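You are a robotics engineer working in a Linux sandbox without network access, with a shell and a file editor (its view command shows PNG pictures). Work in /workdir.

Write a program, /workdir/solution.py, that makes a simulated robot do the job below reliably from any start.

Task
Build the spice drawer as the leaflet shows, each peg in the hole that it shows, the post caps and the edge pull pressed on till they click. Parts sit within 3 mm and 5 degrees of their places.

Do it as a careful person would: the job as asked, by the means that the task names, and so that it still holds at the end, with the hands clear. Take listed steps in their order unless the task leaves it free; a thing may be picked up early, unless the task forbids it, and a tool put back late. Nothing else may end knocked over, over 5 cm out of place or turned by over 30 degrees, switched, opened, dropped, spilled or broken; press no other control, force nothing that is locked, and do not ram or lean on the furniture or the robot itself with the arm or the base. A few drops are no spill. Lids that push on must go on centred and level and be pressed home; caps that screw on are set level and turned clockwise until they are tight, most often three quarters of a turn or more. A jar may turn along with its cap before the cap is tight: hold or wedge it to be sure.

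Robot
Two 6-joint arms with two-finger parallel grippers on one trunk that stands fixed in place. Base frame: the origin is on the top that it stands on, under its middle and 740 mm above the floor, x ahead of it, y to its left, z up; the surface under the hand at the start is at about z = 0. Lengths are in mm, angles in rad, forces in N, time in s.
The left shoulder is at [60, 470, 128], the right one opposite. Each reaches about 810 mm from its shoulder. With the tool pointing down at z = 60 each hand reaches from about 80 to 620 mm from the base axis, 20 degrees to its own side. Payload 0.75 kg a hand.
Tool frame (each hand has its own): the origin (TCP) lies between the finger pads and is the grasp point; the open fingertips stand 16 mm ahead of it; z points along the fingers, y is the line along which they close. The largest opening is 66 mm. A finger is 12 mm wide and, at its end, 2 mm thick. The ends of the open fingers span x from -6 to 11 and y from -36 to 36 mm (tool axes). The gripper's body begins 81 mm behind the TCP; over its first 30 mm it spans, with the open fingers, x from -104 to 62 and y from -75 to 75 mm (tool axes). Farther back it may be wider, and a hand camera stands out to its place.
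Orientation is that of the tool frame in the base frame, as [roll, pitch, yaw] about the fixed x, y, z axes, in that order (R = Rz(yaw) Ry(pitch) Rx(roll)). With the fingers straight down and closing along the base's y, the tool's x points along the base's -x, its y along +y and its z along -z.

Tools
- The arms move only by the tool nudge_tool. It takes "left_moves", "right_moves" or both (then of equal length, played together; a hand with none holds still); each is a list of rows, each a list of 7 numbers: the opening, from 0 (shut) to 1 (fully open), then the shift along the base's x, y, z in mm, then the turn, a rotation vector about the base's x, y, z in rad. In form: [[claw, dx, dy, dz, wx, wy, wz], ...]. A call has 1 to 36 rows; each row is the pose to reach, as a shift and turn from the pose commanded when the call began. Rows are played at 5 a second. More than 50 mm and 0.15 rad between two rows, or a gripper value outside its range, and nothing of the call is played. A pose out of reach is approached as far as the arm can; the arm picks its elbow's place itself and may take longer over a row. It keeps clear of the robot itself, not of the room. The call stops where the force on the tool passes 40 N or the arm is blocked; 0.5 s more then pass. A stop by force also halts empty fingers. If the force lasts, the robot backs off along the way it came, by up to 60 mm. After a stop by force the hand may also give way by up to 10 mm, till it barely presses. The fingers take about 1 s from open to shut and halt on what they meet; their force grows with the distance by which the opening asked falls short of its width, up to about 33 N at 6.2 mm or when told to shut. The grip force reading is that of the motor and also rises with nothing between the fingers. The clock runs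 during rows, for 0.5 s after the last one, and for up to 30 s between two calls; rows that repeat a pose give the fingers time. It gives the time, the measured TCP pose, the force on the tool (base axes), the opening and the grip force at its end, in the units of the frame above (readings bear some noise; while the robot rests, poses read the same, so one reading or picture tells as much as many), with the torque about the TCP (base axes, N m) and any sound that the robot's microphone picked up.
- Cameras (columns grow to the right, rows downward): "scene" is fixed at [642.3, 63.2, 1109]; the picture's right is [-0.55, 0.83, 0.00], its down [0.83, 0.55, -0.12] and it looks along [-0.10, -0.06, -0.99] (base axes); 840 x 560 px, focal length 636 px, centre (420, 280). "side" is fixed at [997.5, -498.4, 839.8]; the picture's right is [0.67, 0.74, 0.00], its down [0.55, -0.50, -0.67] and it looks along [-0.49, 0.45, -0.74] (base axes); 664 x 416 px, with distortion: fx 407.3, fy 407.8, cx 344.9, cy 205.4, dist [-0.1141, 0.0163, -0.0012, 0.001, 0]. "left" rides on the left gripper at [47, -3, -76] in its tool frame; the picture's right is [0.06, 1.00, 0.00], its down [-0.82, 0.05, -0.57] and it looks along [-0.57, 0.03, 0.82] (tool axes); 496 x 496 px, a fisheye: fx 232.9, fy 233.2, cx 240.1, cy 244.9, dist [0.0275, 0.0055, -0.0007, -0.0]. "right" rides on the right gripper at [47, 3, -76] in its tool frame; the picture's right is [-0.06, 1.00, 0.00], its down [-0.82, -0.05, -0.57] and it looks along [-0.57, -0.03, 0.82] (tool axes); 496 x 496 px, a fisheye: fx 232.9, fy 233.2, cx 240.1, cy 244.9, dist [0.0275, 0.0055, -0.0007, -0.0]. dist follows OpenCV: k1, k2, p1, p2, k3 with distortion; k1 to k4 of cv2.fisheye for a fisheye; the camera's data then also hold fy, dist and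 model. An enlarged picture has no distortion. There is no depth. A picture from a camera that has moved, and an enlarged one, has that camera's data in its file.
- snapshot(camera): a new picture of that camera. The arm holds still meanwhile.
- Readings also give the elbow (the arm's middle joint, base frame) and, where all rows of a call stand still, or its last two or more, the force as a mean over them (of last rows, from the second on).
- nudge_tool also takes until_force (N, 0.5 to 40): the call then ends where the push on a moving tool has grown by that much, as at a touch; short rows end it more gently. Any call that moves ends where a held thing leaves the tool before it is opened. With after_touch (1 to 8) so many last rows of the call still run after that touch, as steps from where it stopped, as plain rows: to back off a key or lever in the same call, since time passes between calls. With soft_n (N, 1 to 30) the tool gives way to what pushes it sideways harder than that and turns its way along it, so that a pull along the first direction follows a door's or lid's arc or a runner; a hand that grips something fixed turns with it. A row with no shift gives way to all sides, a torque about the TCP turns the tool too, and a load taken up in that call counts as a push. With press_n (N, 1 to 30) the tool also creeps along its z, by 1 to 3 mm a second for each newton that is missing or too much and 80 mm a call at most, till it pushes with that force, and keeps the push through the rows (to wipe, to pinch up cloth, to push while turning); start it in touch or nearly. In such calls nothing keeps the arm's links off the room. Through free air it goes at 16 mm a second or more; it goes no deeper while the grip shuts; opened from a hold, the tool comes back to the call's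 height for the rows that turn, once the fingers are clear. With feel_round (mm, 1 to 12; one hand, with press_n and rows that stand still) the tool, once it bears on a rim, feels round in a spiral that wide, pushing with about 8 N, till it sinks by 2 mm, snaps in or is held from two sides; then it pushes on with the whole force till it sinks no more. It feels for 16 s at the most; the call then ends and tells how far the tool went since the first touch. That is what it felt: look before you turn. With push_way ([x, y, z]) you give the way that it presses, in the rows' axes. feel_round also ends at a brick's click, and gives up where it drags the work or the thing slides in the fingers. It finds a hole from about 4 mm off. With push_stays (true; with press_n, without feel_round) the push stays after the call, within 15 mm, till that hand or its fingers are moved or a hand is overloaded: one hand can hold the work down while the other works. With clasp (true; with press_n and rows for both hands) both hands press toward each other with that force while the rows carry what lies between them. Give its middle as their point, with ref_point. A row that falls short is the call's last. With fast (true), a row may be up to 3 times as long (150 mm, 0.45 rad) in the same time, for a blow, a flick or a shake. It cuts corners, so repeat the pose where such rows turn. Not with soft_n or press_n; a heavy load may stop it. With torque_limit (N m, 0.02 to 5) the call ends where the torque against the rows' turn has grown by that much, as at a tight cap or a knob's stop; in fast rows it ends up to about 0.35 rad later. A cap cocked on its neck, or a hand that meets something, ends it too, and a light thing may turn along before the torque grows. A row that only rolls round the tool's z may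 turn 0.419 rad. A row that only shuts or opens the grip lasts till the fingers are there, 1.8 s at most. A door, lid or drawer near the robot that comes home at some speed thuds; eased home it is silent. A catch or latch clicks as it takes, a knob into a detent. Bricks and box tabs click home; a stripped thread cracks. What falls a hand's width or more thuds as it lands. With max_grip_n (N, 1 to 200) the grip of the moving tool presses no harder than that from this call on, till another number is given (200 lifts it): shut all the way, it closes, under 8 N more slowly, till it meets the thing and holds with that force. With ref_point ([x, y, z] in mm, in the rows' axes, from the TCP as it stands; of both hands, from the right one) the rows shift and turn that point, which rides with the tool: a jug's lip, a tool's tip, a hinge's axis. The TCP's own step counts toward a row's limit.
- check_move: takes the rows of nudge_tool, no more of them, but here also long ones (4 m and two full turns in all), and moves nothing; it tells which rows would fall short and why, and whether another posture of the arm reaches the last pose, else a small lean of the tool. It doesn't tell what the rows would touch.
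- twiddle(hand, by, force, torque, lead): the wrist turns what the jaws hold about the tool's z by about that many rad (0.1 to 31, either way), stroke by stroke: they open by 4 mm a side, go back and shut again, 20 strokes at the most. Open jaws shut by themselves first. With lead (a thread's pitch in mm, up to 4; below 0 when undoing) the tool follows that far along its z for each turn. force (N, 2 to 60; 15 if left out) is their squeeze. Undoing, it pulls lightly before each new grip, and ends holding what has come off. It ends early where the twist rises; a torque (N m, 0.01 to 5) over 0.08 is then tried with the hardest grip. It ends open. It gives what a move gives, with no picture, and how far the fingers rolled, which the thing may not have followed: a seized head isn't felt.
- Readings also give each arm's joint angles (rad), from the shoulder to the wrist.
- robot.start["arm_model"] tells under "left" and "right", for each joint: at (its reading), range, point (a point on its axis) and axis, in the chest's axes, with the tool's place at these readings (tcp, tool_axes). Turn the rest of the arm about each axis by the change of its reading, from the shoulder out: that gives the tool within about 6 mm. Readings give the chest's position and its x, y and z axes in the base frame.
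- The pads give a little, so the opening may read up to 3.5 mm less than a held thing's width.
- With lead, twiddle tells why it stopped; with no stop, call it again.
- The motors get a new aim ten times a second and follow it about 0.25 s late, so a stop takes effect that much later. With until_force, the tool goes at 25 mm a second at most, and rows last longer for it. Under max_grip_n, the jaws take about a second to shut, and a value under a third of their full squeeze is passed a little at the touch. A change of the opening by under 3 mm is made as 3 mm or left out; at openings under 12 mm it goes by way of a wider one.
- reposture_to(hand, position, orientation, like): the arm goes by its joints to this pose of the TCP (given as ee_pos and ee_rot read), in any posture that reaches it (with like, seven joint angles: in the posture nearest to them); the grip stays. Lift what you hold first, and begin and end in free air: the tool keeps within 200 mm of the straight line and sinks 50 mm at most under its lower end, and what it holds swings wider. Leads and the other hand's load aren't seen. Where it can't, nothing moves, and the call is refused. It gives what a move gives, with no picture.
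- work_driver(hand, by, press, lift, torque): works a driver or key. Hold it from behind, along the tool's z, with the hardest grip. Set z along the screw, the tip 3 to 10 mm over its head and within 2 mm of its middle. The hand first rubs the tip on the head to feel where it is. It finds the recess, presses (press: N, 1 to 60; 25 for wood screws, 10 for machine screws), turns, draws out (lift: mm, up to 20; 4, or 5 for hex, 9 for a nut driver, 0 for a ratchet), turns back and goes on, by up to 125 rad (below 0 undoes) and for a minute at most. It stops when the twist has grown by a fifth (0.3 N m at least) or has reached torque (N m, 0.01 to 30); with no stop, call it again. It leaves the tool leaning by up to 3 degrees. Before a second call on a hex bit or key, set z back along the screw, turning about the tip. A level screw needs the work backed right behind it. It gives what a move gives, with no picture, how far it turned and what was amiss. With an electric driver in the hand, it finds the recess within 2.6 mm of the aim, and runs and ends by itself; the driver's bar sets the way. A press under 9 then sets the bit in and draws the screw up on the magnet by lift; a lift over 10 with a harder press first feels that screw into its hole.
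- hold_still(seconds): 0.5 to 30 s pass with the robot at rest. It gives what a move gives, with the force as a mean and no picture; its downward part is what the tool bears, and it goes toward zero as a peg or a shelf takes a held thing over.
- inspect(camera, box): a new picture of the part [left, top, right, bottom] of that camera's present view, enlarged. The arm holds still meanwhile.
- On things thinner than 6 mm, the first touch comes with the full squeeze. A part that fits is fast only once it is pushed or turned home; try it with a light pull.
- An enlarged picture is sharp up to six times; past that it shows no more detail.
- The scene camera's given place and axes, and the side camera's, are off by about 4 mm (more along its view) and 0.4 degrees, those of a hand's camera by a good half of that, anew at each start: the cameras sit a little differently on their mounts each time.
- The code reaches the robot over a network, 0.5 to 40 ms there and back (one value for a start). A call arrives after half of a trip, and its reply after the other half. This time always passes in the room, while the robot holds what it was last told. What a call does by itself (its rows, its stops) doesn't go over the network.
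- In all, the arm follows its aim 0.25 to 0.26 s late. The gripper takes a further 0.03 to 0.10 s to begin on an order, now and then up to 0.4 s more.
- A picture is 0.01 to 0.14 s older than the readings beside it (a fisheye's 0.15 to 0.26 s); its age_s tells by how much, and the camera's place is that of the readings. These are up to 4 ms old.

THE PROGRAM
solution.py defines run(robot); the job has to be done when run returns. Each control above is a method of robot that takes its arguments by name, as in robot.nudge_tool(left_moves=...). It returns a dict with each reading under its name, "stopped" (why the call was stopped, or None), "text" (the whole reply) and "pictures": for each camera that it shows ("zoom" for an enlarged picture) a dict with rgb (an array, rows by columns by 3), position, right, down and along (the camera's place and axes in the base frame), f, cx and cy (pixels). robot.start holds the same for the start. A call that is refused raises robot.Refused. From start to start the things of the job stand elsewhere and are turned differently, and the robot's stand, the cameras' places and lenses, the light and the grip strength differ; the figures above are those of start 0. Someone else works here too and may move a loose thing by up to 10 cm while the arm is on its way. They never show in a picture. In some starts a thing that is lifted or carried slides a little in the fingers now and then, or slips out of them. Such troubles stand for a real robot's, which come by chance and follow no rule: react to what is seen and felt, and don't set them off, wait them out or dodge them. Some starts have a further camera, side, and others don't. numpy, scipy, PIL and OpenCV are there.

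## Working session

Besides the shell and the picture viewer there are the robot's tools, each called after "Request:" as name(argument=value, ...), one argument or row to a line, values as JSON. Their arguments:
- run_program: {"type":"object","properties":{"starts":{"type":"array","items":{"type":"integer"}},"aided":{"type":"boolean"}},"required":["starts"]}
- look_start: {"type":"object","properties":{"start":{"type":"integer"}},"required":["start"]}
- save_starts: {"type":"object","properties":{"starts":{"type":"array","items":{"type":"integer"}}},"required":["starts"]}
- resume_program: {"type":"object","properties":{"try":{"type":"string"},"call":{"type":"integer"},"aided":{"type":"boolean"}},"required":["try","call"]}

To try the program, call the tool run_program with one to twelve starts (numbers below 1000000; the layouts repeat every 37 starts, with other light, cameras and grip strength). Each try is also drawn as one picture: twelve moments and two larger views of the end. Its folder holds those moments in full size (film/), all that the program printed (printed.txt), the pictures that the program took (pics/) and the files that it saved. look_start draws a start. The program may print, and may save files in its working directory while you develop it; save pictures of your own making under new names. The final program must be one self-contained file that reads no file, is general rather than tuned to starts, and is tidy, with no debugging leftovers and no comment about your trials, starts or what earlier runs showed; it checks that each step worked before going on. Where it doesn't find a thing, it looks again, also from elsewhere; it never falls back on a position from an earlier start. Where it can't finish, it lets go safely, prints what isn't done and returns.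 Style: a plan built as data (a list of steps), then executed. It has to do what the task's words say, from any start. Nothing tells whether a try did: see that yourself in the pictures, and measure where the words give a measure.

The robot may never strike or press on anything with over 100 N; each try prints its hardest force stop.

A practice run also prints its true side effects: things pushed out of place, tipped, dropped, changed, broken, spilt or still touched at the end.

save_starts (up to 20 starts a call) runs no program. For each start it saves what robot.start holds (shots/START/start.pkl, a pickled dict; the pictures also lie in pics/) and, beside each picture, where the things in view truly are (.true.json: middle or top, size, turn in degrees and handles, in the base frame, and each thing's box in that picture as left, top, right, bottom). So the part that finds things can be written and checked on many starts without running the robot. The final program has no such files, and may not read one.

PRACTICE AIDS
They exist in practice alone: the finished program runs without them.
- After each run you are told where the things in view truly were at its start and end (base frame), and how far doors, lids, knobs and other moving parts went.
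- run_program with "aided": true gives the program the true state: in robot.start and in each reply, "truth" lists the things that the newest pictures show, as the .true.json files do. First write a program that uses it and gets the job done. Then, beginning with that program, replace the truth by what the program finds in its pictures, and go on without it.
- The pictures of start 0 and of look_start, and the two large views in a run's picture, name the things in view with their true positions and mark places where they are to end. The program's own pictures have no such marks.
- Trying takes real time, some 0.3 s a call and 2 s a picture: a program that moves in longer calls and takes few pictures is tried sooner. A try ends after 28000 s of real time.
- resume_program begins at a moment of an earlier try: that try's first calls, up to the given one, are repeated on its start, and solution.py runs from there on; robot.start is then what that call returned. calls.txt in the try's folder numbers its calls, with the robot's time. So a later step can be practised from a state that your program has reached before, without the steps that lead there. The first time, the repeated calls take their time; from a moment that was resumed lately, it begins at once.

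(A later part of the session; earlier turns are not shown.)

```bash
cd /workdir && cat src/arm.py src/kinds.py src/devhooks.py
```

```text
# ---------------------------------------------------------------- the arms

class Trouble(Exception):
    """A move or a check that didn't come out as it should."""


class Snag(Trouble):
    """A part that is still in the hand hasn't gone into its place."""


class NoWay(Trouble):
    """No arm can bring a part to its place as things stand."""


class Link:
    """The robot's controls, with the latest readings."""

    def __init__(self, robot):
        self.robot, self.now, self.clicks = robot, dict(robot.start), 0
        self.lenses = {camera: View(camera, picture) for camera, picture in robot.start["pictures"].items()}

    def call(self, name, **arguments):
        try:
            reply = getattr(self.robot, name)(**arguments)
        except self.robot.Refused as refusal:
            raise Trouble(f"{name} was refused: {refusal}") from None
        self.now.update(reply)
        self.clicks += sum(line.startswith("heard") and ("snap" in line or "click" in line) for line in reply["text"].splitlines())
        called(name, arguments, reply)  #dev
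        return reply

    def picture(self, camera):
        return View(camera, self.call("snapshot", camera=camera)["pictures"][camera])

    def close_up(self, camera, T, points, most=6.0):
        """An enlarged picture of the points, from the camera at T."""
        frame = self.lenses[camera].box_round(T, points, most)
        return View(camera, self.call("inspect", camera=camera, box=[int(round(b)) for b in frame])["pictures"]["zoom"])


class Arm:
    """One arm. Poses given to it are true ones: it learns how its readings err, and allows for its joints' sag and friction."""

    ERROR_SPREAD = np.r_[np.array([1.5, 1.0, 1.0, 3, 3, 4]) * DEG, 10, 10, 3, 0.4, 0.4, 0.6, np.full(3, 0.25 * DEG)]
    # In mrad: a joint's sag and friction, as a constant and for each metre of the hand's lever about it.
    SAG = np.array([[0, -6.6, 0, 0, 0, 0], [0, 55.6, 31.1, 132, 95, 0]])
    FRICTION = np.array([[5.2, 0, 7.8, 1.5, 1.4, 4.2], [0, 26.5, 0, 0, 0, 0]])
    STIFFNESS = np.array([43.0, 265.0, 227.0, 78.0, 37.0, 10.0]) * 1e3

    def __init__(self, link, hand):
        self.link, self.hand, self.side, self.base, self.other = link, hand, SIDE[hand], SHOULDER[hand], None
        self.mount = inv(self.read_pose()) @ link.lenses[hand].T
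        self.error, self.sightings, self.bias = np.zeros(15), [], SAME
        self.aim, self.meant, self.aim_known = self.read_joints(), self.read_joints(), False
        self.trim, self.lead, self.push, self.claw = np.zeros(6), np.zeros(6), np.zeros(6), 1.0
        self.load, self.load_width, self.grasp = None, 0.0, SAME

    def reading(self, name):
        return self.link.now[f"{self.hand}_{name}"]

    def read_pose(self):
        return pose(self.reading("ee_pos"), Rotation.from_euler("xyz", self.reading("ee_rot")).as_matrix())

    def read_joints(self):
        return joints(self.base, self.read_pose())

    @property
    def width(self):
        return self.reading("width")

    @property
    def holds(self):
        return self.width > self.load_width - 4

    def modelled(self, read, error):
        return forward(self.base + error[6:9], read + error[:6])

    @property
    def shoulder(self):
        return self.base + self.error[6:9]

    def posture(self, T):
        """The true joint angles with the tool at T."""
        return joints(self.shoulder, T)

    @property
    def T(self):
        """Where the tool truly is."""
        return self.bias @ self.modelled(self.read_joints(), self.error)

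    @property
    def camera_in_tool(self):
        return self.mount @ small_pose(self.error[9:])

    @property
    def camera(self):
        return self.T @ self.camera_in_tool

    @property
    def shapes(self):
        """The hand and the links, each with its pose."""
        hand = Shape(finger_boxes(self.width + 1) + HAND_BODY, spacing=1e3)
        return [(hand, self.T), *zip(LINKS, link_poses(self.shoulder, self.read_joints() + self.error[:6]))]

    def joints_for(self, T):
        """What the joints read with the tool truly at T."""
        return self.posture(inv(self.bias) @ T) - self.error[:6]

    def learn(self, camera, spread):
        """Takes in where the camera was seen to be, and fits the errors of the readings anew."""
        floor = np.diag(np.r_[0.5, 0.5, 0.5, np.full(3, 0.12 * DEG)] ** 2)
        self.sightings.append((self.read_joints(), inv(camera), np.linalg.cholesky(np.linalg.inv(spread + floor)).T))
        read, back, weight = (np.array(column) for column in zip(*self.sightings))

        def misses(error):
            D = back @ self.modelled(read, error) @ self.mount @ small_pose(error[9:])
            return np.einsum("nij,nj->ni", weight, np.c_[D[:, :3, 3], turn_vector(D[:, :3, :3])])

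        for _ in range(2):
            r = misses(self.error)
            J = np.stack([(misses(self.error + d) - r) * 1e3 for d in np.diag(self.ERROR_SPREAD * 1e-3)], -1)
            w = 1 / (1 + (r ** 2).sum(1) / 20) if len(r) > 4 else np.ones(len(r))
            H = np.einsum("n,nij,nik->jk", w, J, J) + np.eye(15)
            g = np.einsum("n,nij,ni->j", w, J, r) + self.error / self.ERROR_SPREAD
            self.error = self.error - np.linalg.solve(H, g) * self.ERROR_SPREAD

    def correct(self, camera):
        """Makes up, for moves nearby, what is left between the model and where the camera was seen to be."""
        self.bias = squared_up(camera @ inv(self.modelled(self.read_joints(), self.error) @ self.camera_in_tool))

    def levers(self, q, force, point):
        """The torque in each joint of a force at a point of the tool."""
        return np.r_[force, np.cross(forward(self.base, q)[:3, :3] @ point, force)] @ jacobian(q)

    def slack(self, q):
        """How far weight pulls each joint past its aim, and how far friction lets it stand off from there."""
        lever = self.levers(q, -UP, (0, 0, -130)) / 1000
        sag = (self.SAG[0] + self.SAG[1] * lever) / 1000 + self.trim
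        if self.load:
            shape = self.load.kind.shape
            sag += self.levers(q, -UP * shape.weight, apply(self.load.local, shape.middle)) / self.STIFFNESS
        return sag, (self.FRICTION[0] + self.FRICTION[1] * np.abs(lever)) / 1000

    def rows(self, aims):
        start, poses = forward(self.base, self.aim), forward(self.base, np.array(aims))
        return np.c_[np.full(len(poses), self.claw), poses[:, :3, 3] - start[:3, 3], turn_vector(poses[:, :3, :3] @ start[:3, :3].T)].tolist()

    def lose_aim(self):
        """After a stop the robot takes the place where the arm stands for its aim."""
        self.aim, self.push, self.aim_known = self.read_joints(), np.zeros(6), False
        self.stand()

    def renew_aim(self):
        """In free air, gives the arm an aim that is known again."""
        if not self.aim_known:
            aim = self.read_joints() - self.slack(self.read_joints())[0]
            T = forward(self.base, aim)
            self.link.call("reposture_to", hand=self.hand, position=T[:3, 3].tolist(),
                           orientation=Rotation.from_matrix(T[:3, :3]).as_euler("xyz").tolist())
            self.aim, self.aim_known = aim, True
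            self.stand()

    def play(self, aims):
        return play(self.link, {self: aims})

    def aims_along(self, path, forces=(0, 0, 0), point=(0, 0, 0)):
        """Aims that lead each joint along the path by as much as friction holds it back, with a point of the tool pushing, eased in."""
        aims, before = [], self.push
        for i, (q, force) in enumerate(zip(path, np.broadcast_to(forces, (len(path), 3)))):
            sag, friction = self.slack(q)
            self.push = before + (self.levers(q, force, point) / self.STIFFNESS - before) * min(1, (i + 1) / min(4, len(path)))
            self.lead = np.clip(self.lead + 4 * (q - self.meant), -friction, friction)
            self.meant = q
            aims.append(np.clip(q + self.lead + self.push - sag, JOINT_LOW, JOINT_HIGH))
        return aims

    def line(self, poses, speed):
        """Joint angles, a row apart, along straight lines from where the arm is meant to be through the poses."""
        way = [self.bias @ self.modelled(self.meant, self.error)]
        for goal in poses:
            start = way[-1]
            distance, angle = gap(start, goal)
            count = int(max(1, np.ceil(distance / speed), np.ceil(angle / min(0.12, speed / 150))))
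            way += [blend(start, goal, (i + 1) / count) for i in range(count)]
        return self.joints_for(np.array(way[1:]))

    def glide(self, path):
        """Follows joint angles through free air, and trims the sag by where the arm comes to rest."""
        aims = self.aims_along(path)
        if not self.play(aims + aims[-1:]):
            raise Trouble(f"the {self.hand} arm met something")
        miss = self.read_joints() - self.meant
        missed(self, miss)  #dev
        if norm((jacobian(self.meant) @ miss)[:3]) > 18:
            self.lose_aim()
            raise Trouble(f"the {self.hand} arm fell short")
        self.trim = 0.9 * self.trim + 0.2 * np.clip(miss, -0.01, 0.01)
        self.stand()

    def stand(self):
        """Takes the place where the arm stands for the one that is meant."""
        self.meant = self.read_joints()
        sag, friction = self.slack(self.meant)
        self.lead = np.clip(self.aim - self.push + sag - self.meant, -friction, friction)

    def go(self, *poses, speed=25.0):
        self.glide(self.line(poses, speed))

    def swing(self, *postures):
        """Goes through the joint angles, straight in joint space and easing at each."""
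        path = [self.meant]
        for q in postures:
            count = int(np.abs((q - path[-1]) * [1, 1, 0.8, 0.6, 0.6, 0.6]).max() / 0.06) + 3
            path += list(path[-1] + (q - path[-1]) * (1 - np.cos(np.linspace(0, np.pi, count + 1)[1:, None])) / 2)
        self.glide(path[1:])

    def bear(self, poses, force, point, speed=3.0):
        """Goes through poses with a point of the tool pushing by a force; says whether it ran to the end."""
        path = list(self.line(poses, speed))
        return self.play(self.aims_along(path + path[-1:] * max(1, 4 - len(path)), force, point))

    def give(self, point):
        """The matrix that tells how far a point of the tool gives to a force."""
        J = np.array([self.levers(self.meant, axis, point) for axis in np.eye(3)])
        return J / self.STIFFNESS @ J.T

    def slack_aims(self, weight=0.0):
        """Aims that take the strain off the arm where it stands, but for a weight with which it bears down."""
        self.stand()
        self.lead = np.zeros(6)
        return self.aims_along([self.meant] * 4, -UP * weight)

    def relax(self, weight=0.0):
        self.play(self.slack_aims(weight))

    def grip(self, width, rows=1):
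        self.claw = min(1.0, width / 66)
        self.play([self.aim] * rows)


def play(link, aims):
    """Sends the arms' joint aims together, a row for each and more where they lie far apart; says whether all were played."""
    arms, steps = list(aims), []
    way = np.array([[arm.aim, *aims[arm]] for arm in arms]).transpose(1, 0, 2)
    for last, aim in zip(way, way[1:]):
        distance, angle = np.max([gap(forward(arm.base, a), forward(arm.base, b)) for arm, a, b in zip(arms, last, aim)], 0)
        steps += list(np.linspace(last, aim, int(max(distance / 42, angle / 0.13)) + 2)[1:])
    for first in range(0, len(steps), 36):
        batch = dict(zip(arms, np.transpose(steps[first:first + 36], (1, 0, 2))))
        stopped = link.call("nudge_tool", **{arm.hand + "_moves": arm.rows(batch[arm]) for arm in arms})["stopped"]
        for arm in arms:
            arm.aim = batch[arm][-1]
            if stopped:
                arm.lose_aim()
        if stopped:
            return False
    return True


# ---------------------------------------------------------------- the hand and the ways to hold each kind of part

FINGER_SLICES = (0, 5, 11, 18, 28, 42, 62, 97)
HAND_BODY = [box(-20, 33, -75, 75, -112, -81), box(36, 64, -18, 18, -100, -74), box(-104, -60, -25, 25, -145, -85),
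             box(-30, 35, -40, 40, -225, -112)]
LINKS = [Shape(boxes, spacing=1e3) for boxes in ([square(22, 170, 300), box(-30, 80, -52, 52, 270, 330)],
                                                 [box(-25, 25, -50, 50, -25, 55), box(-20, 20, -27, 27, 55, 200)], [box(-25, 25, -40, 40, -110, 22)])]
HAND_CAMERA = np.array([47.0, 0.0, -76.0])
PAD = np.array([(x, 0, z) for x in np.arange(-3, 8, 2.5) for z in np.arange(-5, 16, 2.5)])
PAD_MIDDLE = at(2, 0, 6)
OPEN_FINGERS = Lines([line for s in (-1, 1) for line in [((8, s * 36.6, 15), (14.7, s * 46.2, -14)), ((-4.4, s * 34.3, 14), (-11.8, s * 34.3, -30)),
                                                         ((-3, s * 34.1, 16), (5, s * 32.5, 16))]])


def finger_boxes(opening, closing=None):
    """The two tapering fingers in the tool's frame; with closing, all the room that they sweep as they shut to that width."""
    inner = (opening if closing is None else closing) / 2
    return [box(-4.2 - 0.168 * far, 7.6 + 0.24 * far, s * inner, s * (opening / 2 + min(2.5 + 0.33 * far, 26)), 16 - far, 16 - near)
            for s in (-1, 1) for near, far in zip(FINGER_SLICES, FINGER_SLICES[1:])]


def hand_blocks(opening, closing=None, margin=4.0):
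    return Blocks.joined([Blocks.of(finger_boxes(opening, closing)), Blocks.of(HAND_BODY, margin)])


def link_poses(shoulder, q):
    _, upper, elbow, fore, _, _ = arm_frames(shoulder, q)
    return upper @ rot_y(-ELBOW_SET), elbow, fore


def link_blocks(shoulder, q):
    return Blocks.joined([shape.blocks.at(T) for shape, T in zip(LINKS, link_poses(shoulder, q))])


@dataclass
class Faces:
    """Two opposite faces to grip: the middle plane (x and z of frame), its outline, and where on it the pads may lie."""
    frame: np.ndarray
    width: float
    outline: tuple
    xs: tuple
    zs: tuple
    least_cover: float = 0.55
    cost: float = 0.0
    margin: float = 4.0


class Kind:
    """A kind of thing: its shape and colour, the turns that leave it the same, its grips, the noses that go in first,
    the ways it can rest on a top, and the marks that tell one of its faces from the opposite one."""

    def __init__(self, name, shape, colour=None, faces=(), turns=1, lever=40.0, noses=((0, 0, -15),), rests=(SAME,), marks=None, margin=0.0):
        self.name, self.shape, self.colour, self.faces = name, shape, colour, faces
        self.lever, self.marks, self.margin = lever, marks, margin
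        self.rests = [shifted(R, -UP * apply(R, shape.corners)[:, 2].min()) for R in rests]
        self.long = np.ptp(shape.corners, axis=0).max() > 100
        self.turns, self.noses = rot_z(np.arange(turns) * 2 * np.pi / turns), np.array(noses, float)
        self._grips = None

    def blindness(self):
        """A cost for each grip with which the hand's camera can't see past the fingers to any of the noses."""
        back = inv(self.grips[0])
        rays = self.noses @ back[:, :3, :3].transpose(0, 2, 1) + back[:, None, :3, 3] - HAND_CAMERA
        angle = np.arctan2(-rays[..., 0], rays[..., 2]) / DEG
        return 2 * (ramp(angle, 15, 27) + ramp(angle, -12, -24)).min(1)

    @property
    def grips(self):
        """Tool poses in the part's frame, with the width of each grip and a cost for its weakness."""
        if self._grips is None:
            self._grips = [np.concatenate(column) for column in zip(*map(self._grips_on, self.faces))]
        return self._grips

    def shun(self, G):
        """Makes the grips that are like one that failed cost more."""
        grips, _, cost = self.grips
        D = inv(self.turns @ G)[:, None] @ grips
        cost += 1.5 * np.exp(-(norm(D[..., :3, 3]) / 20) ** 2 - (4 - np.einsum("...ii", D)) / 0.3 ** 2).max(0)

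    def _grips_on(self, faces):
        x, z, angle, roll = (a.ravel() for a in np.meshgrid(faces.xs, faces.zs, np.arange(-180, 180, 7.5) * DEG, (0, np.pi)))
        G = pose(np.c_[x, 0 * x, z]) @ rot_y(angle) @ rot_z(roll) @ inv(PAD_MIDDLE)
        P = G[:, None, :3, 3] + PAD @ G[:, :3, :3].transpose(0, 2, 1)
        x0, x1, z0, z1 = faces.outline
        cover = ((P[..., 0] > x0) & (P[..., 0] < x1) & (P[..., 2] > z0) & (P[..., 2] < z1)).mean(1)
        G, cover = faces.frame @ G[cover >= faces.least_cover], cover[cover >= faces.least_cover]
        hand = hand_blocks(faces.width + 20, faces.width + 1.6)
        hand.half = hand.half + np.multiply(faces.margin, (1, 0, 1))
        free = hand.at(G).clearance(self.shape.blocks, 1.0) > 0
        off_centre = norm((G @ PAD_MIDDLE)[:, :3, 3] - self.shape.middle)
        return G[free], np.full(free.sum(), faces.width), (faces.cost + 2 * (1 - cover) ** 2 + (off_centre / self.lever) ** 2)[free]


def panel_kind(name, shape, colour, turns=1, lever=60.0):
    """A panel is held by its faces; one that lies flat, by a pair of ribs or, if it is low enough, by its edges."""
    length, half, height = shape.boxes[0, 1]
    xs = np.arange(-8 * ((length - 14) // 8), length - 13, 8)
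    faces = [Faces(SAME, 2 * half, (-length, length, 0, height), xs[(np.abs(xs) < 50) | (xs % 16 == 0)], (height - 20, height - 13, height - 7, 12))]
    ribs = [b for b in shape.boxes if b[1, 2] == RIB_HEIGHT]
    for x in [rib[1, 0] + 3.5 for rib in ribs[::2]]:
        faces.append(Faces(at(x, half + 2.5) @ QUARTER, 15, (-2.5, 2.5, 0, RIB_HEIGHT), (8.5, 9.5), (27, 35, 43), 0.1, 1.0, 0.5))
    if height < 56:
        faces.append(Faces(at(0, 0, height / 2) @ LYING, height, (-length, length, -3, 3), (-24, 0, 24), (-9, 9), 0.1, 2.0, 0.5))
    return Kind(name, shape, colour, faces, turns, lever, [(-length, 0, 0), (length, 0, 0)], (SAME, LYING), Shape(ribs) if ribs else None)


QUARTER, LYING, UPSIDE_DOWN = rot_z(np.pi / 2), rot_x(np.pi / 2), rot_x(np.pi)
PEG_KIND = Kind("peg", PEG, "green", [Faces(SAME, 18, (-9, 9, 0, 55), [0], range(10, 51, 8), 0.7),
                                      Faces(SAME, 18, (-9, 9, 0, 55), (-7, -4, 4, 7), (12, 26, 42), 0.5, 1.5)], turns=24, rests=(SAME, LYING))
POST_KIND = Kind("post", POST, "grey", [Faces(F, 22, (-11, 11, 0, 80), *where) for F in (SAME, QUARTER)
                                        for where in [([0], range(12, 73, 10), 0.8), ((-4, 4), (42, 62), 0.6, 1.5)]],
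                 lever=50.0, rests=LYING @ rot_z(np.arange(4) * np.pi / 2))
CAP_KIND = Kind("cap", CAP, "black", [Faces(SAME, 28.5, (-14, 14, -8, 4), range(-9, 10, 3), (-2, 3, 5.5), 0.25),
                                      Faces(SAME, 28.5, (-14, 14, -8, 4), (-14, -12, 12, 14), (-2, 1), 0.33, 1.0)],
                turns=4, lever=12.0, noses=[(0, 0, -25)], rests=(SAME, LYING), marks=CAP_HOLLOW)
PULL_KIND = Kind("edge pull", PULL, "brass", [Faces(at(9.1, 0) @ QUARTER, 40.6, (-40, 40, -6, 2.6), range(-32, 33, 8), (0, 2, 4), 0.25)],
                 noses=[(0, -40, -15), (0, 40, -15)], rests=(SAME, UPSIDE_DOWN))
FRONT_KIND = panel_kind("oak front panel", FRONT, "oak", lever=40.0)
BACK_KIND = panel_kind("back panel", BACK, "grey")
RIBBED_KIND = panel_kind("ribbed side panel", RIBBED, "grey")
PLAIN_KIND = panel_kind("plain side panel", PLAIN, "grey", turns=2)
LONG_KIND = panel_kind("long divider", LONG, "yellow")
SHORT_KIND = panel_kind("short divider", SHORT, "yellow", turns=2)
BOTTOM_KIND, TRAY_KIND, RACK_KIND = Kind("drawer bottom", BOTTOM), Kind("tray", TRAY), Kind("rack", RACK)
LEAFLET_KIND = Kind("leaflet", LEAFLET, "grey", margin=8.0)

import pickle, os, time, traceback
np.set_printoptions(precision=1, suppress=True, linewidth=220)
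LOG=open(os.environ.get('DEVLOG','log.txt'),'w'); T0=time.time(); CALLS=[0]; SHOT=[0]; PICDIR=os.environ.get('DEVPIC','seen'); os.makedirs(PICDIR,exist_ok=True)
TRUTH=[]
def log(*a): print(*a,file=LOG,flush=True)
def vec(T): d=as_vector(T); return np.r_[d[:3],d[3:]/DEG]
def called(name,arguments,reply):
    CALLS[0]+=1
    if reply.get('truth'): TRUTH[:]=reply['truth']
    extra=[l[:260] for l in reply['text'].split('\n') if l.strip() and not l.startswith(('left_','right_','time','chest','Picture','picture'))]
    if name not in('snapshot','inspect') and (reply.get('stopped') or any(k in reply['text'] for k in('heard','short'))): log('   !',CALLS[0],name,[e for e in extra if 'joints allow' not in e])
def overlay(sight,view,scale=1):
    im=np.ascontiguousarray((255*(view.rgb[...,::-1]/255.)**.7).astype(np.uint8))
    if scale!=1: im=cv2.resize(im,None,fx=scale,fy=scale,interpolation=cv2.INTER_CUBIC)
    for b in sight.bodies:
        if not b.used: continue
        P,D=sight.outline(b,view,6/scale)
        if not len(P): continue
        _,uv,n=sight.normals(b,view,P,D); pl,st=sight.steps(view,uv,n,3)
        for p,o in zip(uv,((st>FAINT*1.5)&(np.abs(pl)<1.3)).any(1)):
            q=np.round((p+.5)*scale-.5).astype(int); im[q[1]:q[1]+2,q[0]:q[0]+2]=(0,255,0) if o else (255,0,255)
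    return im
def shown(tag,sight,bodies,free,cell):
    SHOT[0]+=1; ims=[overlay(sight,v,1 if v.width>600 or len(sight.views)>2 else 1.3) for v in sight.views]
    cv2.imwrite('%s/%03d.jpg'%(PICDIR,SHOT[0]),np.hstack(ims),[1,85])
    txt=[]
    for t,b in bodies.items():
        if isinstance(t,str):
            if b.sigma is not None: txt.append('cam%s %s'%(t[0],vec(inv(cell.eye(t))@b.T)))
        elif b.used and t is None: txt.append('%.2f/%d %s'%(b.score,b.count,vec(b.T)))
        elif b.used and b.count:
            s='%s %.2f/%d'%(t.kind.name.split()[0],b.score,b.count)
            if t not in free and t.kind is not BOTTOM_KIND and (b.score>.4 or b.count<40): continue
            if t in free:
                before=inv(t.holder.camera_in_tool)@t.local if b.carrier else t.T; s+=' %s'%vec(inv(before@b.pivot)@b.T@b.pivot)
                s+=truly(t,b.placed)
            txt.append(s)
    log('  #%d'%SHOT[0],tag,*txt)
KINDS={k.name:k for k in list(globals().values()) if isinstance(k,Kind)}
ARM_KEYS='mount error sightings bias aim meant aim_known trim push lead claw load_width grasp'.split()
def snapshot_state(cell):
    def ref(h): return None if h is None else h.hand if isinstance(h,Arm) else cell.things.index(h)
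    return dict(things=[(t.kind.name,t.local,ref(t.holder),t.fitted) for t in cell.things],board=ref(cell.board),scene=cell.scene,wood=cell.wood,home=cell.home,calls=CALLS[0],
        now={k:v for k,v in cell.link.now.items() if k not in('pictures','text','arm_model','truth')},
        lenses={k:dict(v.__dict__,cache={},rgb=None) for k,v in cell.link.lenses.items()},
        arms={h:dict({k:getattr(a,k) for k in ARM_KEYS},load=ref(a.load)) for h,a in zip(SIDE,cell.arms)})
def checkpoint(cell,tag,**extra):
    pickle.dump(dict(snapshot_state(cell),extra=extra),open('cp_%s.pkl'%tag,'wb'))
    log('== checkpoint',tag,'call',CALLS[0],'robot time',cell.link.now['time'],'real %.0f'%(time.time()-T0),'cpu %.0f'%time.process_time())
def dump(cell,views,free,used,offsets):
    if os.environ.get('DEVLOG'): return
    import hashlib; ix=cell.things.index
    pickle.dump(dict(snapshot_state(cell),views=[dict(v.__dict__,cache={},rgb=hashlib.md5(np.ascontiguousarray(v.rgb).tobytes()).hexdigest()) for v in views],
        free={ix(t):s for t,s in free.items()},used=[ix(t) for t in used],offsets=next((k for k,v in globals().items() if v is offsets and v is not None),None)),open('%s/%03d.pkl'%(PICDIR,SHOT[0]+1),'wb'))
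def restore(robot,path):
    d=pickle.load(open(path,'rb')); cell=Cell.__new__(Cell); L=cell.link=Link.__new__(Link); L.robot=robot; L.clicks=0; L.now=dict(robot.start if robot else d['now']); L.lenses={}
    for k,v in d['lenses'].items(): L.lenses[k]=View.__new__(View); L.lenses[k].__dict__.update(v)
    cell.arms=[Arm(L,h) for h in SIDE]; arms=dict(zip(SIDE,cell.arms)); cell.arms[0].other,cell.arms[1].other=cell.arms[::-1]; cell.scene,cell.wood,cell.random=d['scene'],d['wood'],np.random.default_rng(0); CALLS[0]=d['calls']
    cell.things=[Thing(KINDS[k],T) for k,T,_,_ in d['things']]
    def ref(h): return None if h is None else arms[h] if isinstance(h,str) else cell.things[h]
    for t,(_,_,h,f) in zip(cell.things,d['things']): t.holder,t.fitted=ref(h),f
    for h,a in arms.items(): a.grasp=SAME; a.__dict__.update(d['arms'][h]); a.load=ref(a.load)
    cell.board=ref(d['board']); cell.home=d.get('home',cell.board.T); cell.last_views=[]
    if not isinstance(cell.wood,dict): cell.wood={'scene':cell.wood}
    return cell,d.get('extra',d)
MISSES=[]
def tripped(cell):
    SHOT[0]+=1
    try: cv2.imwrite('%s/%03d.jpg'%(PICDIR,SHOT[0]),cell.link.close_up('scene',cell.scene,around((450,0,0),260)).rgb[...,::-1]); log('  #%d at the trouble'%SHOT[0])
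    except Exception as e: log(e)
def missed(arm,miss):
    d=(jacobian(arm.meant)@miss)[:3]; MISSES.append((arm.hand,arm.load.kind.name if arm.load else '',arm.meant,miss,arm.trim,d))
    if norm(d)>3.5: log('   miss',arm.hand[0],d,(miss*1e3).round())
def truly(t,W):
    same=[x for x in TRUTH if t.kind.name in x['name']]
    if not same: return ''
    m=apply(W,t.kind.shape.middle); x=min(same,key=lambda x:norm(x['centre']-m))
    return ' err%s'%(m-x['centre'])
```

```bash
cd /workdir && cat pk.py | head -40; ./py pk.py 041; cat t.sh f.sh
```

```text
import re,glob,sys
for f in sorted(glob.glob('runs/%s*/log.txt'%sys.argv[1])):
    s=open(f).read(); out=[]
    for m in re.finditer(r'^STEP (\d+) .*?(?=^STEP|\Z)',s,re.S|re.M):
        t=m.group(0); out.append('%d'%t.count('   felt')+('*' if 'TROUBLE' in t else ''))
    print(f[5:16],' '.join(out))
041_start65 0 2 1 1 2 1 1 1 1 0 3 4 4* 2 4 4 4 0 0* 0 0 0 0
041_start66 0 3 1 2 1 1 1 1 2 0 2* 1* 3 2 14* 4 5 4 4 0 0 0 0 0* 0
041_start67 0* 7 2 1* 1*
041_start68 0 3 1 2 1 1 1 1 1 0 2 5 3 3 4 4 4 0 0* 0 0 0 0
041_start69 0 1 1 1 1 1 1 1 1 0 2 2 4 2 4 4 4 0 0* 0 0 0 0
041_start70 0 4 1 1 3* 0*
041_start71 0 1 1 1 0*
041_start72 0* 1 1 2* 1* 1 1 1 1 0 2 2 13* 2 5 4 4 0 0*
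041_start73 0 1 4 1 1 1 1 1 1 0* 2 2 8 5 4* 4 4 0 0 0 0 0 0
041_start74 0 1 1 1 2 1 1 1 1 0 2 2 4 2 6* 4 4 0 0 0 0 0* 0
041_start75 0 1 1 1 1 1* 1 2 1 0 2 2 0*
041_start76 0* 1 1 3 2 1 1 1 1 0 3* 0*
#!/bin/bash
# t.sh RUN CALL [before] [width]: the log lines that lead up to the trouble at that call
grep -v "above\|fit scene\|follow\|   miss" /workdir/runs/$1/log.txt | grep -B ${3:-14} -A ${5:-0} "TROUBLE.*call $2\$" | sed -E 's/ cam[lr] \[[^]]*\]//g; s/ +/ /g; s/\[ /[/g; s/\. / /g; s/\.\]/]/g; s/ \]/]/g' | cut -c1-${4:-170}
#!/bin/bash
sed -n "/^STEP $2 /,/^== checkpoint/p" /workdir/runs/$1/log.txt | grep -v "above\|fit scene\|follow\|   miss" | sed -E 's/ +/ /g; s/\[ /[/g; s/\. / /g; s/\.\]/]/g; s/ \]/]/g' | cut -c1-${3:-170}
```

```bash
cd /workdir && cat src/shapes.py | head -120; cat src/geo.py | sed -n 95,161p
```

```text
# ---------------------------------------------------------------- shapes

def box(x0, x1, y0, y1, z0, z1):
    return [[min(x0, x1), min(y0, y1), min(z0, z1)], [max(x0, x1), max(y0, y1), max(z0, z1)]]


def square(half, z0, z1, x=0.0, y=0.0):
    return box(x - half, x + half, y - half, y + half, z0, z1)


def corners_of(b):
    return np.array([(x, y, z) for x in np.array(b)[:, 0] for y in np.array(b)[:, 1] for z in np.array(b)[:, 2]])


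def around(point, size):
    return np.asarray(point) + corners_of(square(size, -size, size))


class Blocks:
    """Boxes in space, for clearance: their poses (in a stack of n, or stacks of such) and half sizes."""

    def __init__(self, T, half):
        self.T, self.half = T, half

    @classmethod
    def of(cls, boxes, margin=0.0):
        boxes = np.array(boxes, float).reshape(-1, 2, 3)
        return cls(pose(boxes.mean(1)), (boxes[:, 1] - boxes[:, 0]) / 2 + margin)

    @classmethod
    def joined(cls, parts):
        return cls(np.concatenate([p.T for p in parts], -3), np.concatenate([p.half for p in parts]))

    def at(self, T, margin=0.0):
        return Blocks(T[..., None, :, :] @ self.T, self.half + margin)

    def clearance(self, fixed, most=10.0):
        """For each stack, the least distance to the fixed blocks (a lower bound, counted up to most)."""
        stacks = self.T.reshape((-1, len(self.half), 4, 4))
        least, back, radius = np.full(len(stacks), most), inv(fixed.T), norm(self.half)
        for first in range(0, len(stacks), 200):
            T = stacks[first:first + 200]
            centres = (T[..., :, 3].reshape(-1, 4) @ back[:, :3].reshape(-1, 4).T).reshape(len(T), len(radius), -1, 3)
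            k, i, j = np.nonzero(norm(np.maximum(np.abs(centres) - fixed.half, 0)) < radius[:, None] + most)
            R, t, a, b = back[j, :3, :3] @ T[k, i, :3, :3], centres[k, i, j], fixed.half[j], self.half[i]
            A, one, two = np.abs(R), [1, 2, 0], [2, 0, 1]
            faces = np.maximum((np.abs(t) - a - (A * b[:, None]).sum(2)).max(1),
                               (np.abs((R * t[..., None]).sum(1)) - b - (A * a[..., None]).sum(1)).max(1))
            edges = (np.abs(t[:, two, None] * R[:, one] - t[:, one, None] * R[:, two]) - a[:, one, None] * A[:, two]
                     - a[:, two, None] * A[:, one] - b[:, None, one] * A[..., two] - b[:, None, two] * A[..., one] - 1e-3)
            np.minimum.at(least, first + k, np.maximum(faces, (edges / np.sqrt(1 + 1e-9 - R ** 2)).max((1, 2))))
        return least.reshape(self.T.shape[:-3])


@dataclass
class Edges:
    """Points on edges: their directions and spacing, and how far from the sharp corner a rounded edge shows."""
    points: np.ndarray
    directions: np.ndarray
    spacing: np.ndarray
    inset: np.ndarray


class Shape:
    """A solid of boxes, each with its edges rounded by a radius, and of upright rods (radius, z0, z1),
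    with round (x, y, z, r) and square (x, y, z, half) holes. Edges below floor are left out."""

    def __init__(self, boxes=(), rods=(), round_holes=(), square_holes=(), rounding=0.0, spacing=1.0, floor=-np.inf):
        self.boxes, self.rods = np.array(boxes, float).reshape(-1, 2, 3), list(rods)
        self.spacing, self.floor = spacing, floor
        lines = list(self._box_edges(np.broadcast_to(rounding, len(self.boxes))))
        for x, y, z, r in list(round_holes) + [(0, 0, z, r) for r, z0, z1 in rods for z in (z0, z1)]:
            a = np.arange(0, 2 * np.pi, min(spacing / r, 0.4))
            lines.append((np.c_[x + r * np.cos(a), y + r * np.sin(a), z + 0 * a], np.c_[np.cos(a), np.sin(a), 0 * a], UP, 0.0))
        for (x, y, z, h), R in itertools.product(square_holes, rot_z(np.arange(4) * np.pi / 2)[:, :3, :3]):
            t = np.linspace(-0.8 * h, 0.8 * h, max(5, int(2 * h / spacing)))
            lines.append((np.c_[t, h + 0 * t, 0 * t] @ R.T + [x, y, z], -R[:, 1], UP, 0.0))
        rows = np.vstack([np.hstack([np.broadcast_to(column, line[0].shape) for column in line]) for line in lines])
        rows = rows[rows[:, 2] > floor].reshape(-1, 4, 3)
        self.points, self.faces, self.rounding = rows[:, 0], rows[:, 1:3], rows[:, 3]
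        self.directions = np.cross(rows[:, 1], rows[:, 2])
        solids = np.array(list(self.boxes) + [square(r, z0, z1) for r, z0, z1 in rods])
        self.blocks, self.bounds = Blocks.of(solids), np.array([solids.min((0, 1)), solids.max((0, 1))])
        ring = np.exp(1j * np.arange(12) * np.pi / 6)
        self.hulls = [corners_of(b) for b in self.boxes]
        self.hulls += [np.array([(r * p.real, r * p.imag, z) for p in ring for z in (z0, z1)]) for r, z0, z1 in rods]
        self.corners, self.middle = np.vstack(self.hulls), self.bounds.mean(0)
        self.weight = 7e-6 * np.prod(2 * self.blocks.half, 1).sum()

    def contains(self, P):
        inside = ((P[:, None] > self.boxes[:, 0]) & (P[:, None] < self.boxes[:, 1])).all(2).any(1)
        for r, z0, z1 in self.rods:
            inside |= (np.hypot(P[:, 0], P[:, 1]) < r) & (P[:, 2] > z0) & (P[:, 2] < z1)
        return inside

    def _box_edges(self, roundings):
        """For each edge of each box: its points that stand out, the normals of its two faces, and its radius."""
        E = np.eye(3)
        for (corners, radius), k, a, b in itertools.product(zip(self.boxes, roundings), range(3), (0, 1), (0, 1)):
            i, j = (k + 1) % 3, (k + 2) % 3
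            count = max(1, int((corners[1, k] - corners[0, k]) / self.spacing))
            t = corners[0, k] + (np.arange(count) + 0.5) / count * (corners[1, k] - corners[0, k])
            P = t[:, None] * E[k] + corners[a, i] * E[i] + corners[b, j] * E[j]
            filled = sum(self.contains(P + 0.02 * (s * E[i] + u * E[j])).astype(int) for s in (-1, 1) for u in (-1, 1))
            yield P[filled == 1], (2 * a - 1) * E[i], (2 * b - 1) * E[j], radius

    def edges(self, eye):
        """The edges, and the rods' outlines, as seen from eye."""
        facing = np.einsum("nkj,nj->nk", self.faces, eye - self.points)
        mix = np.where((facing > 0).all(1, keepdims=True), 1.0, np.abs(facing[:, ::-1]) + 1e-9)
        inset = self.rounding * np.einsum("nk,nkj->nj", mix / norm(mix)[:, None] - 1, self.faces)
        P, D = [self.points], [self.directions]
        for r, z0, z1 in self.rods:
            z = np.arange(max(z0, self.floor) + 0.5, z1, self.spacing)
            spread = np.arccos(min(1.0, r / max(np.hypot(eye[0], eye[1]), 1e-6)))
            for a in np.arctan2(eye[1], eye[0]) + np.array([-spread, spread]):
                P.append(np.c_[r * np.cos(a) + 0 * z, r * np.sin(a) + 0 * z, z])
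                D.append(np.tile(UP, (len(z), 1)))
def yaw_of(T):
    return np.arctan2(T[1, 0], T[0, 0])


def gap(A, B):
    """Distance and angle between two poses."""
    return norm(A[:3, 3] - B[:3, 3]), norm(turn_vector(A[:3, :3].T @ B[:3, :3]))


def blend(A, B, s):
    w = turn_vector(B[:3, :3] @ A[:3, :3].T)
    return pose(A[:3, 3] + s * (B[:3, 3] - A[:3, 3]), turn(s * w) @ A[:3, :3])


def tool_pose(point, heading, pitch):
    """The tool at a point, leaning from straight down by pitch so that it points along heading."""
    return pose(point) @ rot_z(heading) @ rot_y(np.pi - np.asarray(pitch))


# ---------------------------------------------------------------- arm kinematics

SIDE = {"left": 1, "right": -1}
SHOULDER = {hand: np.array([60.0, 470.0 * side, 128.0]) for hand, side in SIDE.items()}
UPPER_ARM, FOREARM, HAND_LENGTH, ELBOW_SET = np.hypot(300, 59.55), 300.0, 199.7, np.arctan2(59.55, 300)
JOINT_LOW = np.array([-3.0, -1.75, 0.25, -3.0, 0.05, -3.0])
JOINT_HIGH = np.array([3.0, 1.2, 3.05, 3.0, 2.15, 3.0])


def arm_frames(shoulder, q):
    """The frames of the six joints; the last is that of the tool."""
    waist = pose(shoulder) @ rot_z(q[..., 0])
    upper = waist @ rot_y(q[..., 1] + ELBOW_SET)
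    elbow = upper @ at(0, 0, UPPER_ARM) @ rot_y(q[..., 2] - ELBOW_SET)
    fore = elbow @ at(0, 0, FOREARM) @ rot_z(q[..., 3])
    wrist = fore @ rot_y(q[..., 4])
    return waist, upper, elbow, fore, wrist, wrist @ at(0, 0, HAND_LENGTH) @ rot_z(q[..., 5])


def forward(shoulder, q):
    return arm_frames(shoulder, q)[-1]


def joints(shoulder, T):
    """Joint angles for a tool pose, with the wrist bent downward; a pose too far away gives the straight arm."""
    d = T[..., :3, 3] - HAND_LENGTH * T[..., :3, 2] - shoulder
    waist = np.arctan2(d[..., 1], d[..., 0])
    bend = np.arccos(np.clip((norm(d) ** 2 - UPPER_ARM ** 2 - FOREARM ** 2) / (2 * UPPER_ARM * FOREARM), -1, 1))
    upper = np.arctan2(norm(d[..., :2]), d[..., 2]) - np.arctan2(FOREARM * np.sin(bend), UPPER_ARM + FOREARM * np.cos(bend))
    W = rot_y(-upper - bend) @ rot_z(-waist) @ T
    return np.stack([waist, upper - ELBOW_SET, bend + ELBOW_SET, np.arctan2(W[..., 1, 2], W[..., 0, 2]),
                     np.arccos(np.clip(W[..., 2, 2], -1, 1)), np.arctan2(W[..., 2, 1], -W[..., 2, 0])], -1)


def awkwardness(q):
    """Grows as a posture nears the straight arm, the straight wrist or a joint's stop; infinite where it is of no use."""
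    room = np.stack([q[..., 2] - 0.6, 2.95 - q[..., 2], 1.15 - q[..., 1], q[..., 1] + 1.5, q[..., 4] - 0.3, 2.07 - q[..., 4],
                     (2.4 - np.abs(q[..., 3])) / 3, 2.9 - np.abs(q[..., 5]), 1.9 - np.abs(q[..., 0])], -1)
    cost = ramp(room, np.array([0.5, 0.3, 0.2, 0.3, 0.5, 0.2, 0.5, 0.3, 0.3]), 0) ** 2 * [4, 2, 1, 1, 2, 1, 2, 1, 1] + 60 * np.maximum(-room, 0)
    return np.where((room > [-0.18, 0, -0.02, 0, -0.13, 0, 0, 0, 0]).all(-1), cost.sum(-1), np.inf)


def jacobian(q):
    """Shift and turn of the tool, in base axes, for each joint."""
    frames = arm_frames(np.zeros(3), q)
    tip = frames[-1][:3, 3]
    axes = [F[:3, k] for F, k in zip(frames, (2, 1, 1, 2, 1, 2))]
    return np.array([np.r_[np.cross(a, tip - F[:3, 3]), a] for a, F in zip(axes, frames)]).T
```

```bash
cd /workdir && grep -n "TROUBLE" runs/041_start70/log.txt runs/041_start72/log.txt runs/041_start75/log.txt; ./f.sh 041_start70 4 200 | tail -50; ./t.sh 041_start72 508 30 200 10
```

```text
runs/041_start70/log.txt:205:TROUBLE the peg didn't stay in its place call 372
runs/041_start70/log.txt:254:TROUBLE there is no way to get a peg to its place call 459
runs/041_start70/log.txt:270:TROUBLE there is no way to get a peg to its place call 473
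runs/041_start70/log.txt:286:TROUBLE there is no way to get a peg to its place call 487
runs/041_start70/log.txt:302:TROUBLE there is no way to get a peg to its place call 501
runs/041_start70/log.txt:318:TROUBLE there is no way to get a peg to its place call 515
runs/041_start70/log.txt:334:TROUBLE there is no way to get a peg to its place call 529
runs/041_start72/log.txt:69:TROUBLE the right arm met something call 91
runs/041_start72/log.txt:194:TROUBLE the peg didn't stay in its place call 314
runs/041_start72/log.txt:348:TROUBLE there is no way to get a peg to its place call 508
runs/041_start72/log.txt:662:TROUBLE the oak front panel didn't go home call 1105
runs/041_start72/log.txt:753:TROUBLE the oak front panel didn't go home call 1271
runs/041_start72/log.txt:1111:TROUBLE the left arm fell short call 1897
runs/041_start72/log.txt:1160:TROUBLE the cap didn't stay in its place call 1966
runs/041_start72/log.txt:1208:TROUBLE the cap didn't stay in its place call 2034
runs/041_start72/log.txt:1247:TROUBLE the fingers didn't close on the cap call 2082
runs/041_start72/log.txt:1273:TROUBLE the left arm fell short call 2113
runs/041_start72/log.txt:1276:TROUBLE the left arm fell short call 2116
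runs/041_start75/log.txt:200:TROUBLE the post can't be made out for the hand-over call 356
runs/041_start75/log.txt:564:TROUBLE there is no way to get a oak front panel to its place call 954
runs/041_start75/log.txt:579:TROUBLE there is no way to get a oak front panel to its place call 967
runs/041_start75/log.txt:594:TROUBLE there is no way to get a oak front panel to its place call 980
runs/041_start75/log.txt:609:TROUBLE there is no way to get a oak front panel to its place call 993
runs/041_start75/log.txt:624:TROUBLE there is no way to get a oak front panel to its place call 1006
runs/041_start75/log.txt:639:TROUBLE there is no way to get a oak front panel to its place call 1019
 #103 hand r l drawer 0.89/1065 peg 0.88/367 [1.2 -0 -1.8 -0.1 1 0] err[-6.3 -6.3 0.5] camr [-0.5 0.4 0.3 -0.3 -0.1 0.1] caml [-1.5 -0.1 0.1 -0.1 0.1 0.1]
 look [0.9 1.4 48.6] tilt [-0.8 -0.2 -0.1] F [0 -0.4 0.2] call 429
 lined [0.1 -0.5 14.6] tilt [-0 0.2 0] F [0.2 0.1 1.6] call 431
 #104 hand r l drawer 0.86/978 peg 0.87/384 [-0.8 0 0.2 -0.2 -0.5 0] err[-6.8 -7 0.8] camr [1.1 0.5 0.6 0.3 -0.1 -0.2] caml [-0.3 -1.3 -1 -0.4 0.1 0.2]
 look [-0.5 -0.4 14.9] tilt [0.2 -0.1 -0] F [0.2 0.1 1.6] call 435
 lined [0.1 -0.4 12.9] tilt [0.1 -0.4 0.1] F [-1 -0.8 1] call 437
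 felt [-0.3 -0.6 4.1] tilt [-0.4 0 -0.1] F [-0.8 -1.4 1.5] call 438
 #105 hand r l drawer 0.83/955 peg 0.85/330 [-0.2 0 0.1 -0.2 -0.1 0] err[-6.6 -6.2 0.7] camr [-0.2 -0.3 0 0 0.1 0.1] caml [0.1 -0.1 -0.1 -0 -0.1 0]
 look [-0.3 -0.7 3.8] tilt [-0.2 0.1 -0] F [-0.8 -1.4 1.5] call 442
 home [-0.2 -1 0.4] tilt [-0.4 0.2 -0.3] F [-0.8 -0.2 7.2] call 443
 #106 hand r l drawer 0.84/975 peg 0.85/328 [-0.1 0 0.2 -0.2 -0.4 0] err[-6.6 -6.4 0.4] camr [-0.1 -0.1 0 -0 0 0] caml [-0.2 0 0.2 -0 -0 0]
 look [-0.3 -0.7 0.5] tilt [0.1 0.3 -0.2] F [-0.8 -0.2 7.2] call 447
 #107 hand r l drawer 0.85/997 peg 0.76/433 [-0.2 -0.3 0.3 0.5 -0.1 0] err[-6.6 -7.1 0.2] camr [-0.1 -0.5 0.8 -0.2 0 0] caml [-0.4 0.7 0.4 0.2 0.1 0]
 seat peg 0.76/433 [-0.2 -0.3 0.3 0.5 -0.1 0]
== checkpoint 04 call 456 robot time 654.0 real 851 cpu 106
STEP 4 the peg at (66, 30) on the drawer bottom
 stance [0 0 0 0 0 0] 53.6 room -0.0 as is 53.6
TROUBLE there is no way to get a peg to its place call 459
 #109 at the trouble
 stance [0 0 0 0 0 0] 54.7 room -0.0 as is 54.7
TROUBLE there is no way to get a peg to its place call 473
 #119 at the trouble
 stance [0 0 0 0 0 0] 54.0 room -0.0 as is 54.0
TROUBLE there is no way to get a peg to its place call 487
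 #129 at the trouble
 stance [0 0 0 0 0 0] 53.9 room -0.0 as is 53.9
TROUBLE there is no way to get a peg to its place call 501
 #139 at the trouble
 stance [0 0 0 0 0 0] 53.0 room -0.0 as is 53.0
TROUBLE there is no way to get a peg to its place call 515
 #149 at the trouble
 stance [0 0 0 0 0 0] 53.5 room -0.0 as is 53.5
TROUBLE there is no way to get a peg to its place call 529
 #159 at the trouble
Traceback (most recent call last):
 File "solution.py", line 2721, in run
 insist(cell,advance,steps)
 ~~~~~~^^^^^^^^^^^^^^^^^^^^
 File "solution.py", line 2580, in insist
 return action(cell, *more)
 File "solution.py", line 2595, in advance
 step.do(cell)
 ~~~~~~~^^^^^^
 File "solution.py", line 2069, in do
 fit_part(cell, fetch(cell, self, [part for part in parts if cell.on_board(part)] or parts), self)
 ~~~~~^^^^^^^^^^^^^^^^^^^^^^^^^^^^^^^^^^^^^^^^^^^^^^^^^^^^^^^^^^^^^^^^^^^^^^
 File "solution.py", line 1971, in fetch
 raise NoWay(f"there is no way to get a {step.kind.name} to its place")
<run_path>.NoWay: there is no way to get a peg to its place

 #149 hand r drawer 0.62/290
 tips [array([-56.9, 145 , -11.3]), array([-21.9, -148.4, -11.6])] [array([-4.8, 6.8, 1.6]), array([-3.7, -7.8, 6.2])] [array([0., 0., 0]), array([0., 0., 0])]
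 tips [array([-56.8, 145.1, -11.4]), array([-21.8, -148.3, -11.6])] [array([-5.6, 12.5, 2.3]), array([-6.6, -15.7, 1.9])] [array([0., 0., 0]), array([0., 0., 0])]
 tips [array([-56.4, 145.1, -11.6]), array([-21.7, -148.4, -11.5])] [array([-6.2, 13.2, 4.3]), array([-3.8, -14 , 5.3])] [array([0., 0., 0]), array([0., 0., 0])]
 tips [array([-51.7, 145.6, -12.2]), array([-21.2, -148 , -11.4])] [array([3.9, 7.2, -1.2]), array([2.1, -9.8, 3.4])] [array([0., 0., 0]), array([0., 0., 0])]
 slid 0.2 [2.9 -0.1 0 0 -0 -0.9]
 tips [array([-50.1, 146.8, -12]), array([-21.4, -147.5, -11])] [array([4.4, 9 , -0.9]), array([3.6, -8 , -0.4])] [array([-1.2, 0.2, 0]), array([-0.3, -0.2, 0])]
 slid 0.5 [3.6 0.5 0 -0 -0 -1.2]
 tips [array([-52.9, 147.8, -11.7]), array([-21.7, -146.9, -10.1])] [array([4.2, 8.9, 0.8]), array([5.9, -6.9, 0.3])] [array([-2.7, 0.1, 0]), array([-0.5, -0.5, 0])]
 slid 0.8 [2 1.5 0 -0 0 -0.8]
 tips [array([-54.4, 147.5, -11.8]), array([-22.9, -147.3, -9.1])] [array([5.6, 11.2, 1.2]), array([5 , -6.8, 0])] [array([-3.3, -0.5, 0]), array([-0.7, -0.9, 0])]
 slid 1 [0.7 1.3 0 0 0 -0.7]
 believed [0.7 1.3 -0 -0 -0 -0.7]
 seen [9.4 -2.1 0 -0 -0 -3.4]
 stance [-9.5 1.6 -0 0 0 0.4] 7.1 room 10.0 as is 7.4
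 pinch left 0.4 [-41.5 148 -10] [0.5 -2.9 -9.6]
 pinch right 2.1 [-13.5 -148 -10] [2 0 -9.8]
 #162 hand l drawer 0.94/262
 #163 hand r drawer 0.63/324
 tips [array([-40.2, 144.4, -11]), array([-11.4, -147.5, -10.3])] [array([-5.8, 8.6, 1.5]), array([-2.9, -7.5, 5.8])] [array([0., 0., 0]), array([0., 0., 0])]
 tips [array([-40.1, 144.4, -11.2]), array([-11.5, -147.5, -10.3])] [array([-5.9, 11.3, 4.3]), array([-4.8, -12.8, 4.4])] [array([0., 0., 0]), array([0., 0., 0])]
 tips [array([-39.6, 144.4, -11.7]), array([-11.2, -147.5, -10.2])] [array([-7.9, 14.6, 3.7]), array([-3.4, -14 , 5.4])] [array([0., 0., 0]), array([0., 0., 0])]
 tips [array([-37.3, 144.2, -11.9]), array([-9.4, -147.7, -10.1])] [array([2.9, 8.5, -1.9]), array([5.1, -8.9, -1.1])] [array([0., 0., 0]), array([0., 0., 0])]
 slid 0.2 [2.4 -0.3 0 -0 -0 -0.1]
 tips [array([-36.3, 143.9, -11.4]), array([-7.7, -147.6, -9.6])] [array([4.4, 7.1, -1.1]), array([8.6, -5.4, -1.7])] [array([-0.8, 0.3, 0]), array([-0.7, -0.4, 0])]
 slid 0.5 [3.8 -0.3 0 -0 0 -0]
 tips [array([-39.7, 143.7, -11.8]), array([-10.2, -146.9, -7.3])] [array([4.9, 6.6, -0.4]), array([7.4, -7.2, -1.2])] [array([-1.9, 0.7, 0]), array([-2 , -1.2, 0])]
 slid 0.8 [0.8 0.1 0 -0 -0 0.2]
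 believed [2.7 -0.3 0 -0 -0 0.1]
 seen [7 -1.2 0 -0 -0 -0.3]
TROUBLE there is no way to get a peg to its place call 508
 #172 at the trouble
 route 8.7 [437 243.8 8.9] [('l', array([0 , 10.7, 28.8]), 'h-90 p1.44 r0'), ('r', array([-0 , -4.8, 54.1]), 'h90 p1.18 r0')]
 #182 hand l drawer 0.92/469 peg 0.93/210 [-0.1 -0 0 -0.2 -0.5 -0.1] err[3.5 3.1 0.1]
 #183 hand l drawer 0.91/451 peg 0.92/250 [-0.2 -0 -0 0.1 0.1 0.1] err[3.3 3.1 0.1]
 closed l 16.5 off [-0.6 0.9 -2.5 -0 -0.4 -0.4] F 30.2
 #184 hand r peg 0.76/227 [-2 -0.8 1.5 -0.5 2 0.2] err[1.4 4.5 2]
 #185 hand r peg 0.82/214 [-0.8 -0.1 0.1 0.1 -0.4 -0] err[1.6 2.9 -0.5]
 closed r 16.4 off [0.1 0.2 -0.4 -0.3 0.1 -0.1] F 30.2
 watch 4.6 [-152.1 85.7 128.2] y [-0.9 0.3 -0]
 #186 hand r l drawer 0.83/734 peg 0.84/337 [0.4 0.2 -0 -0.7 0.6 -0] err[3.6 2.5 0.7]
```

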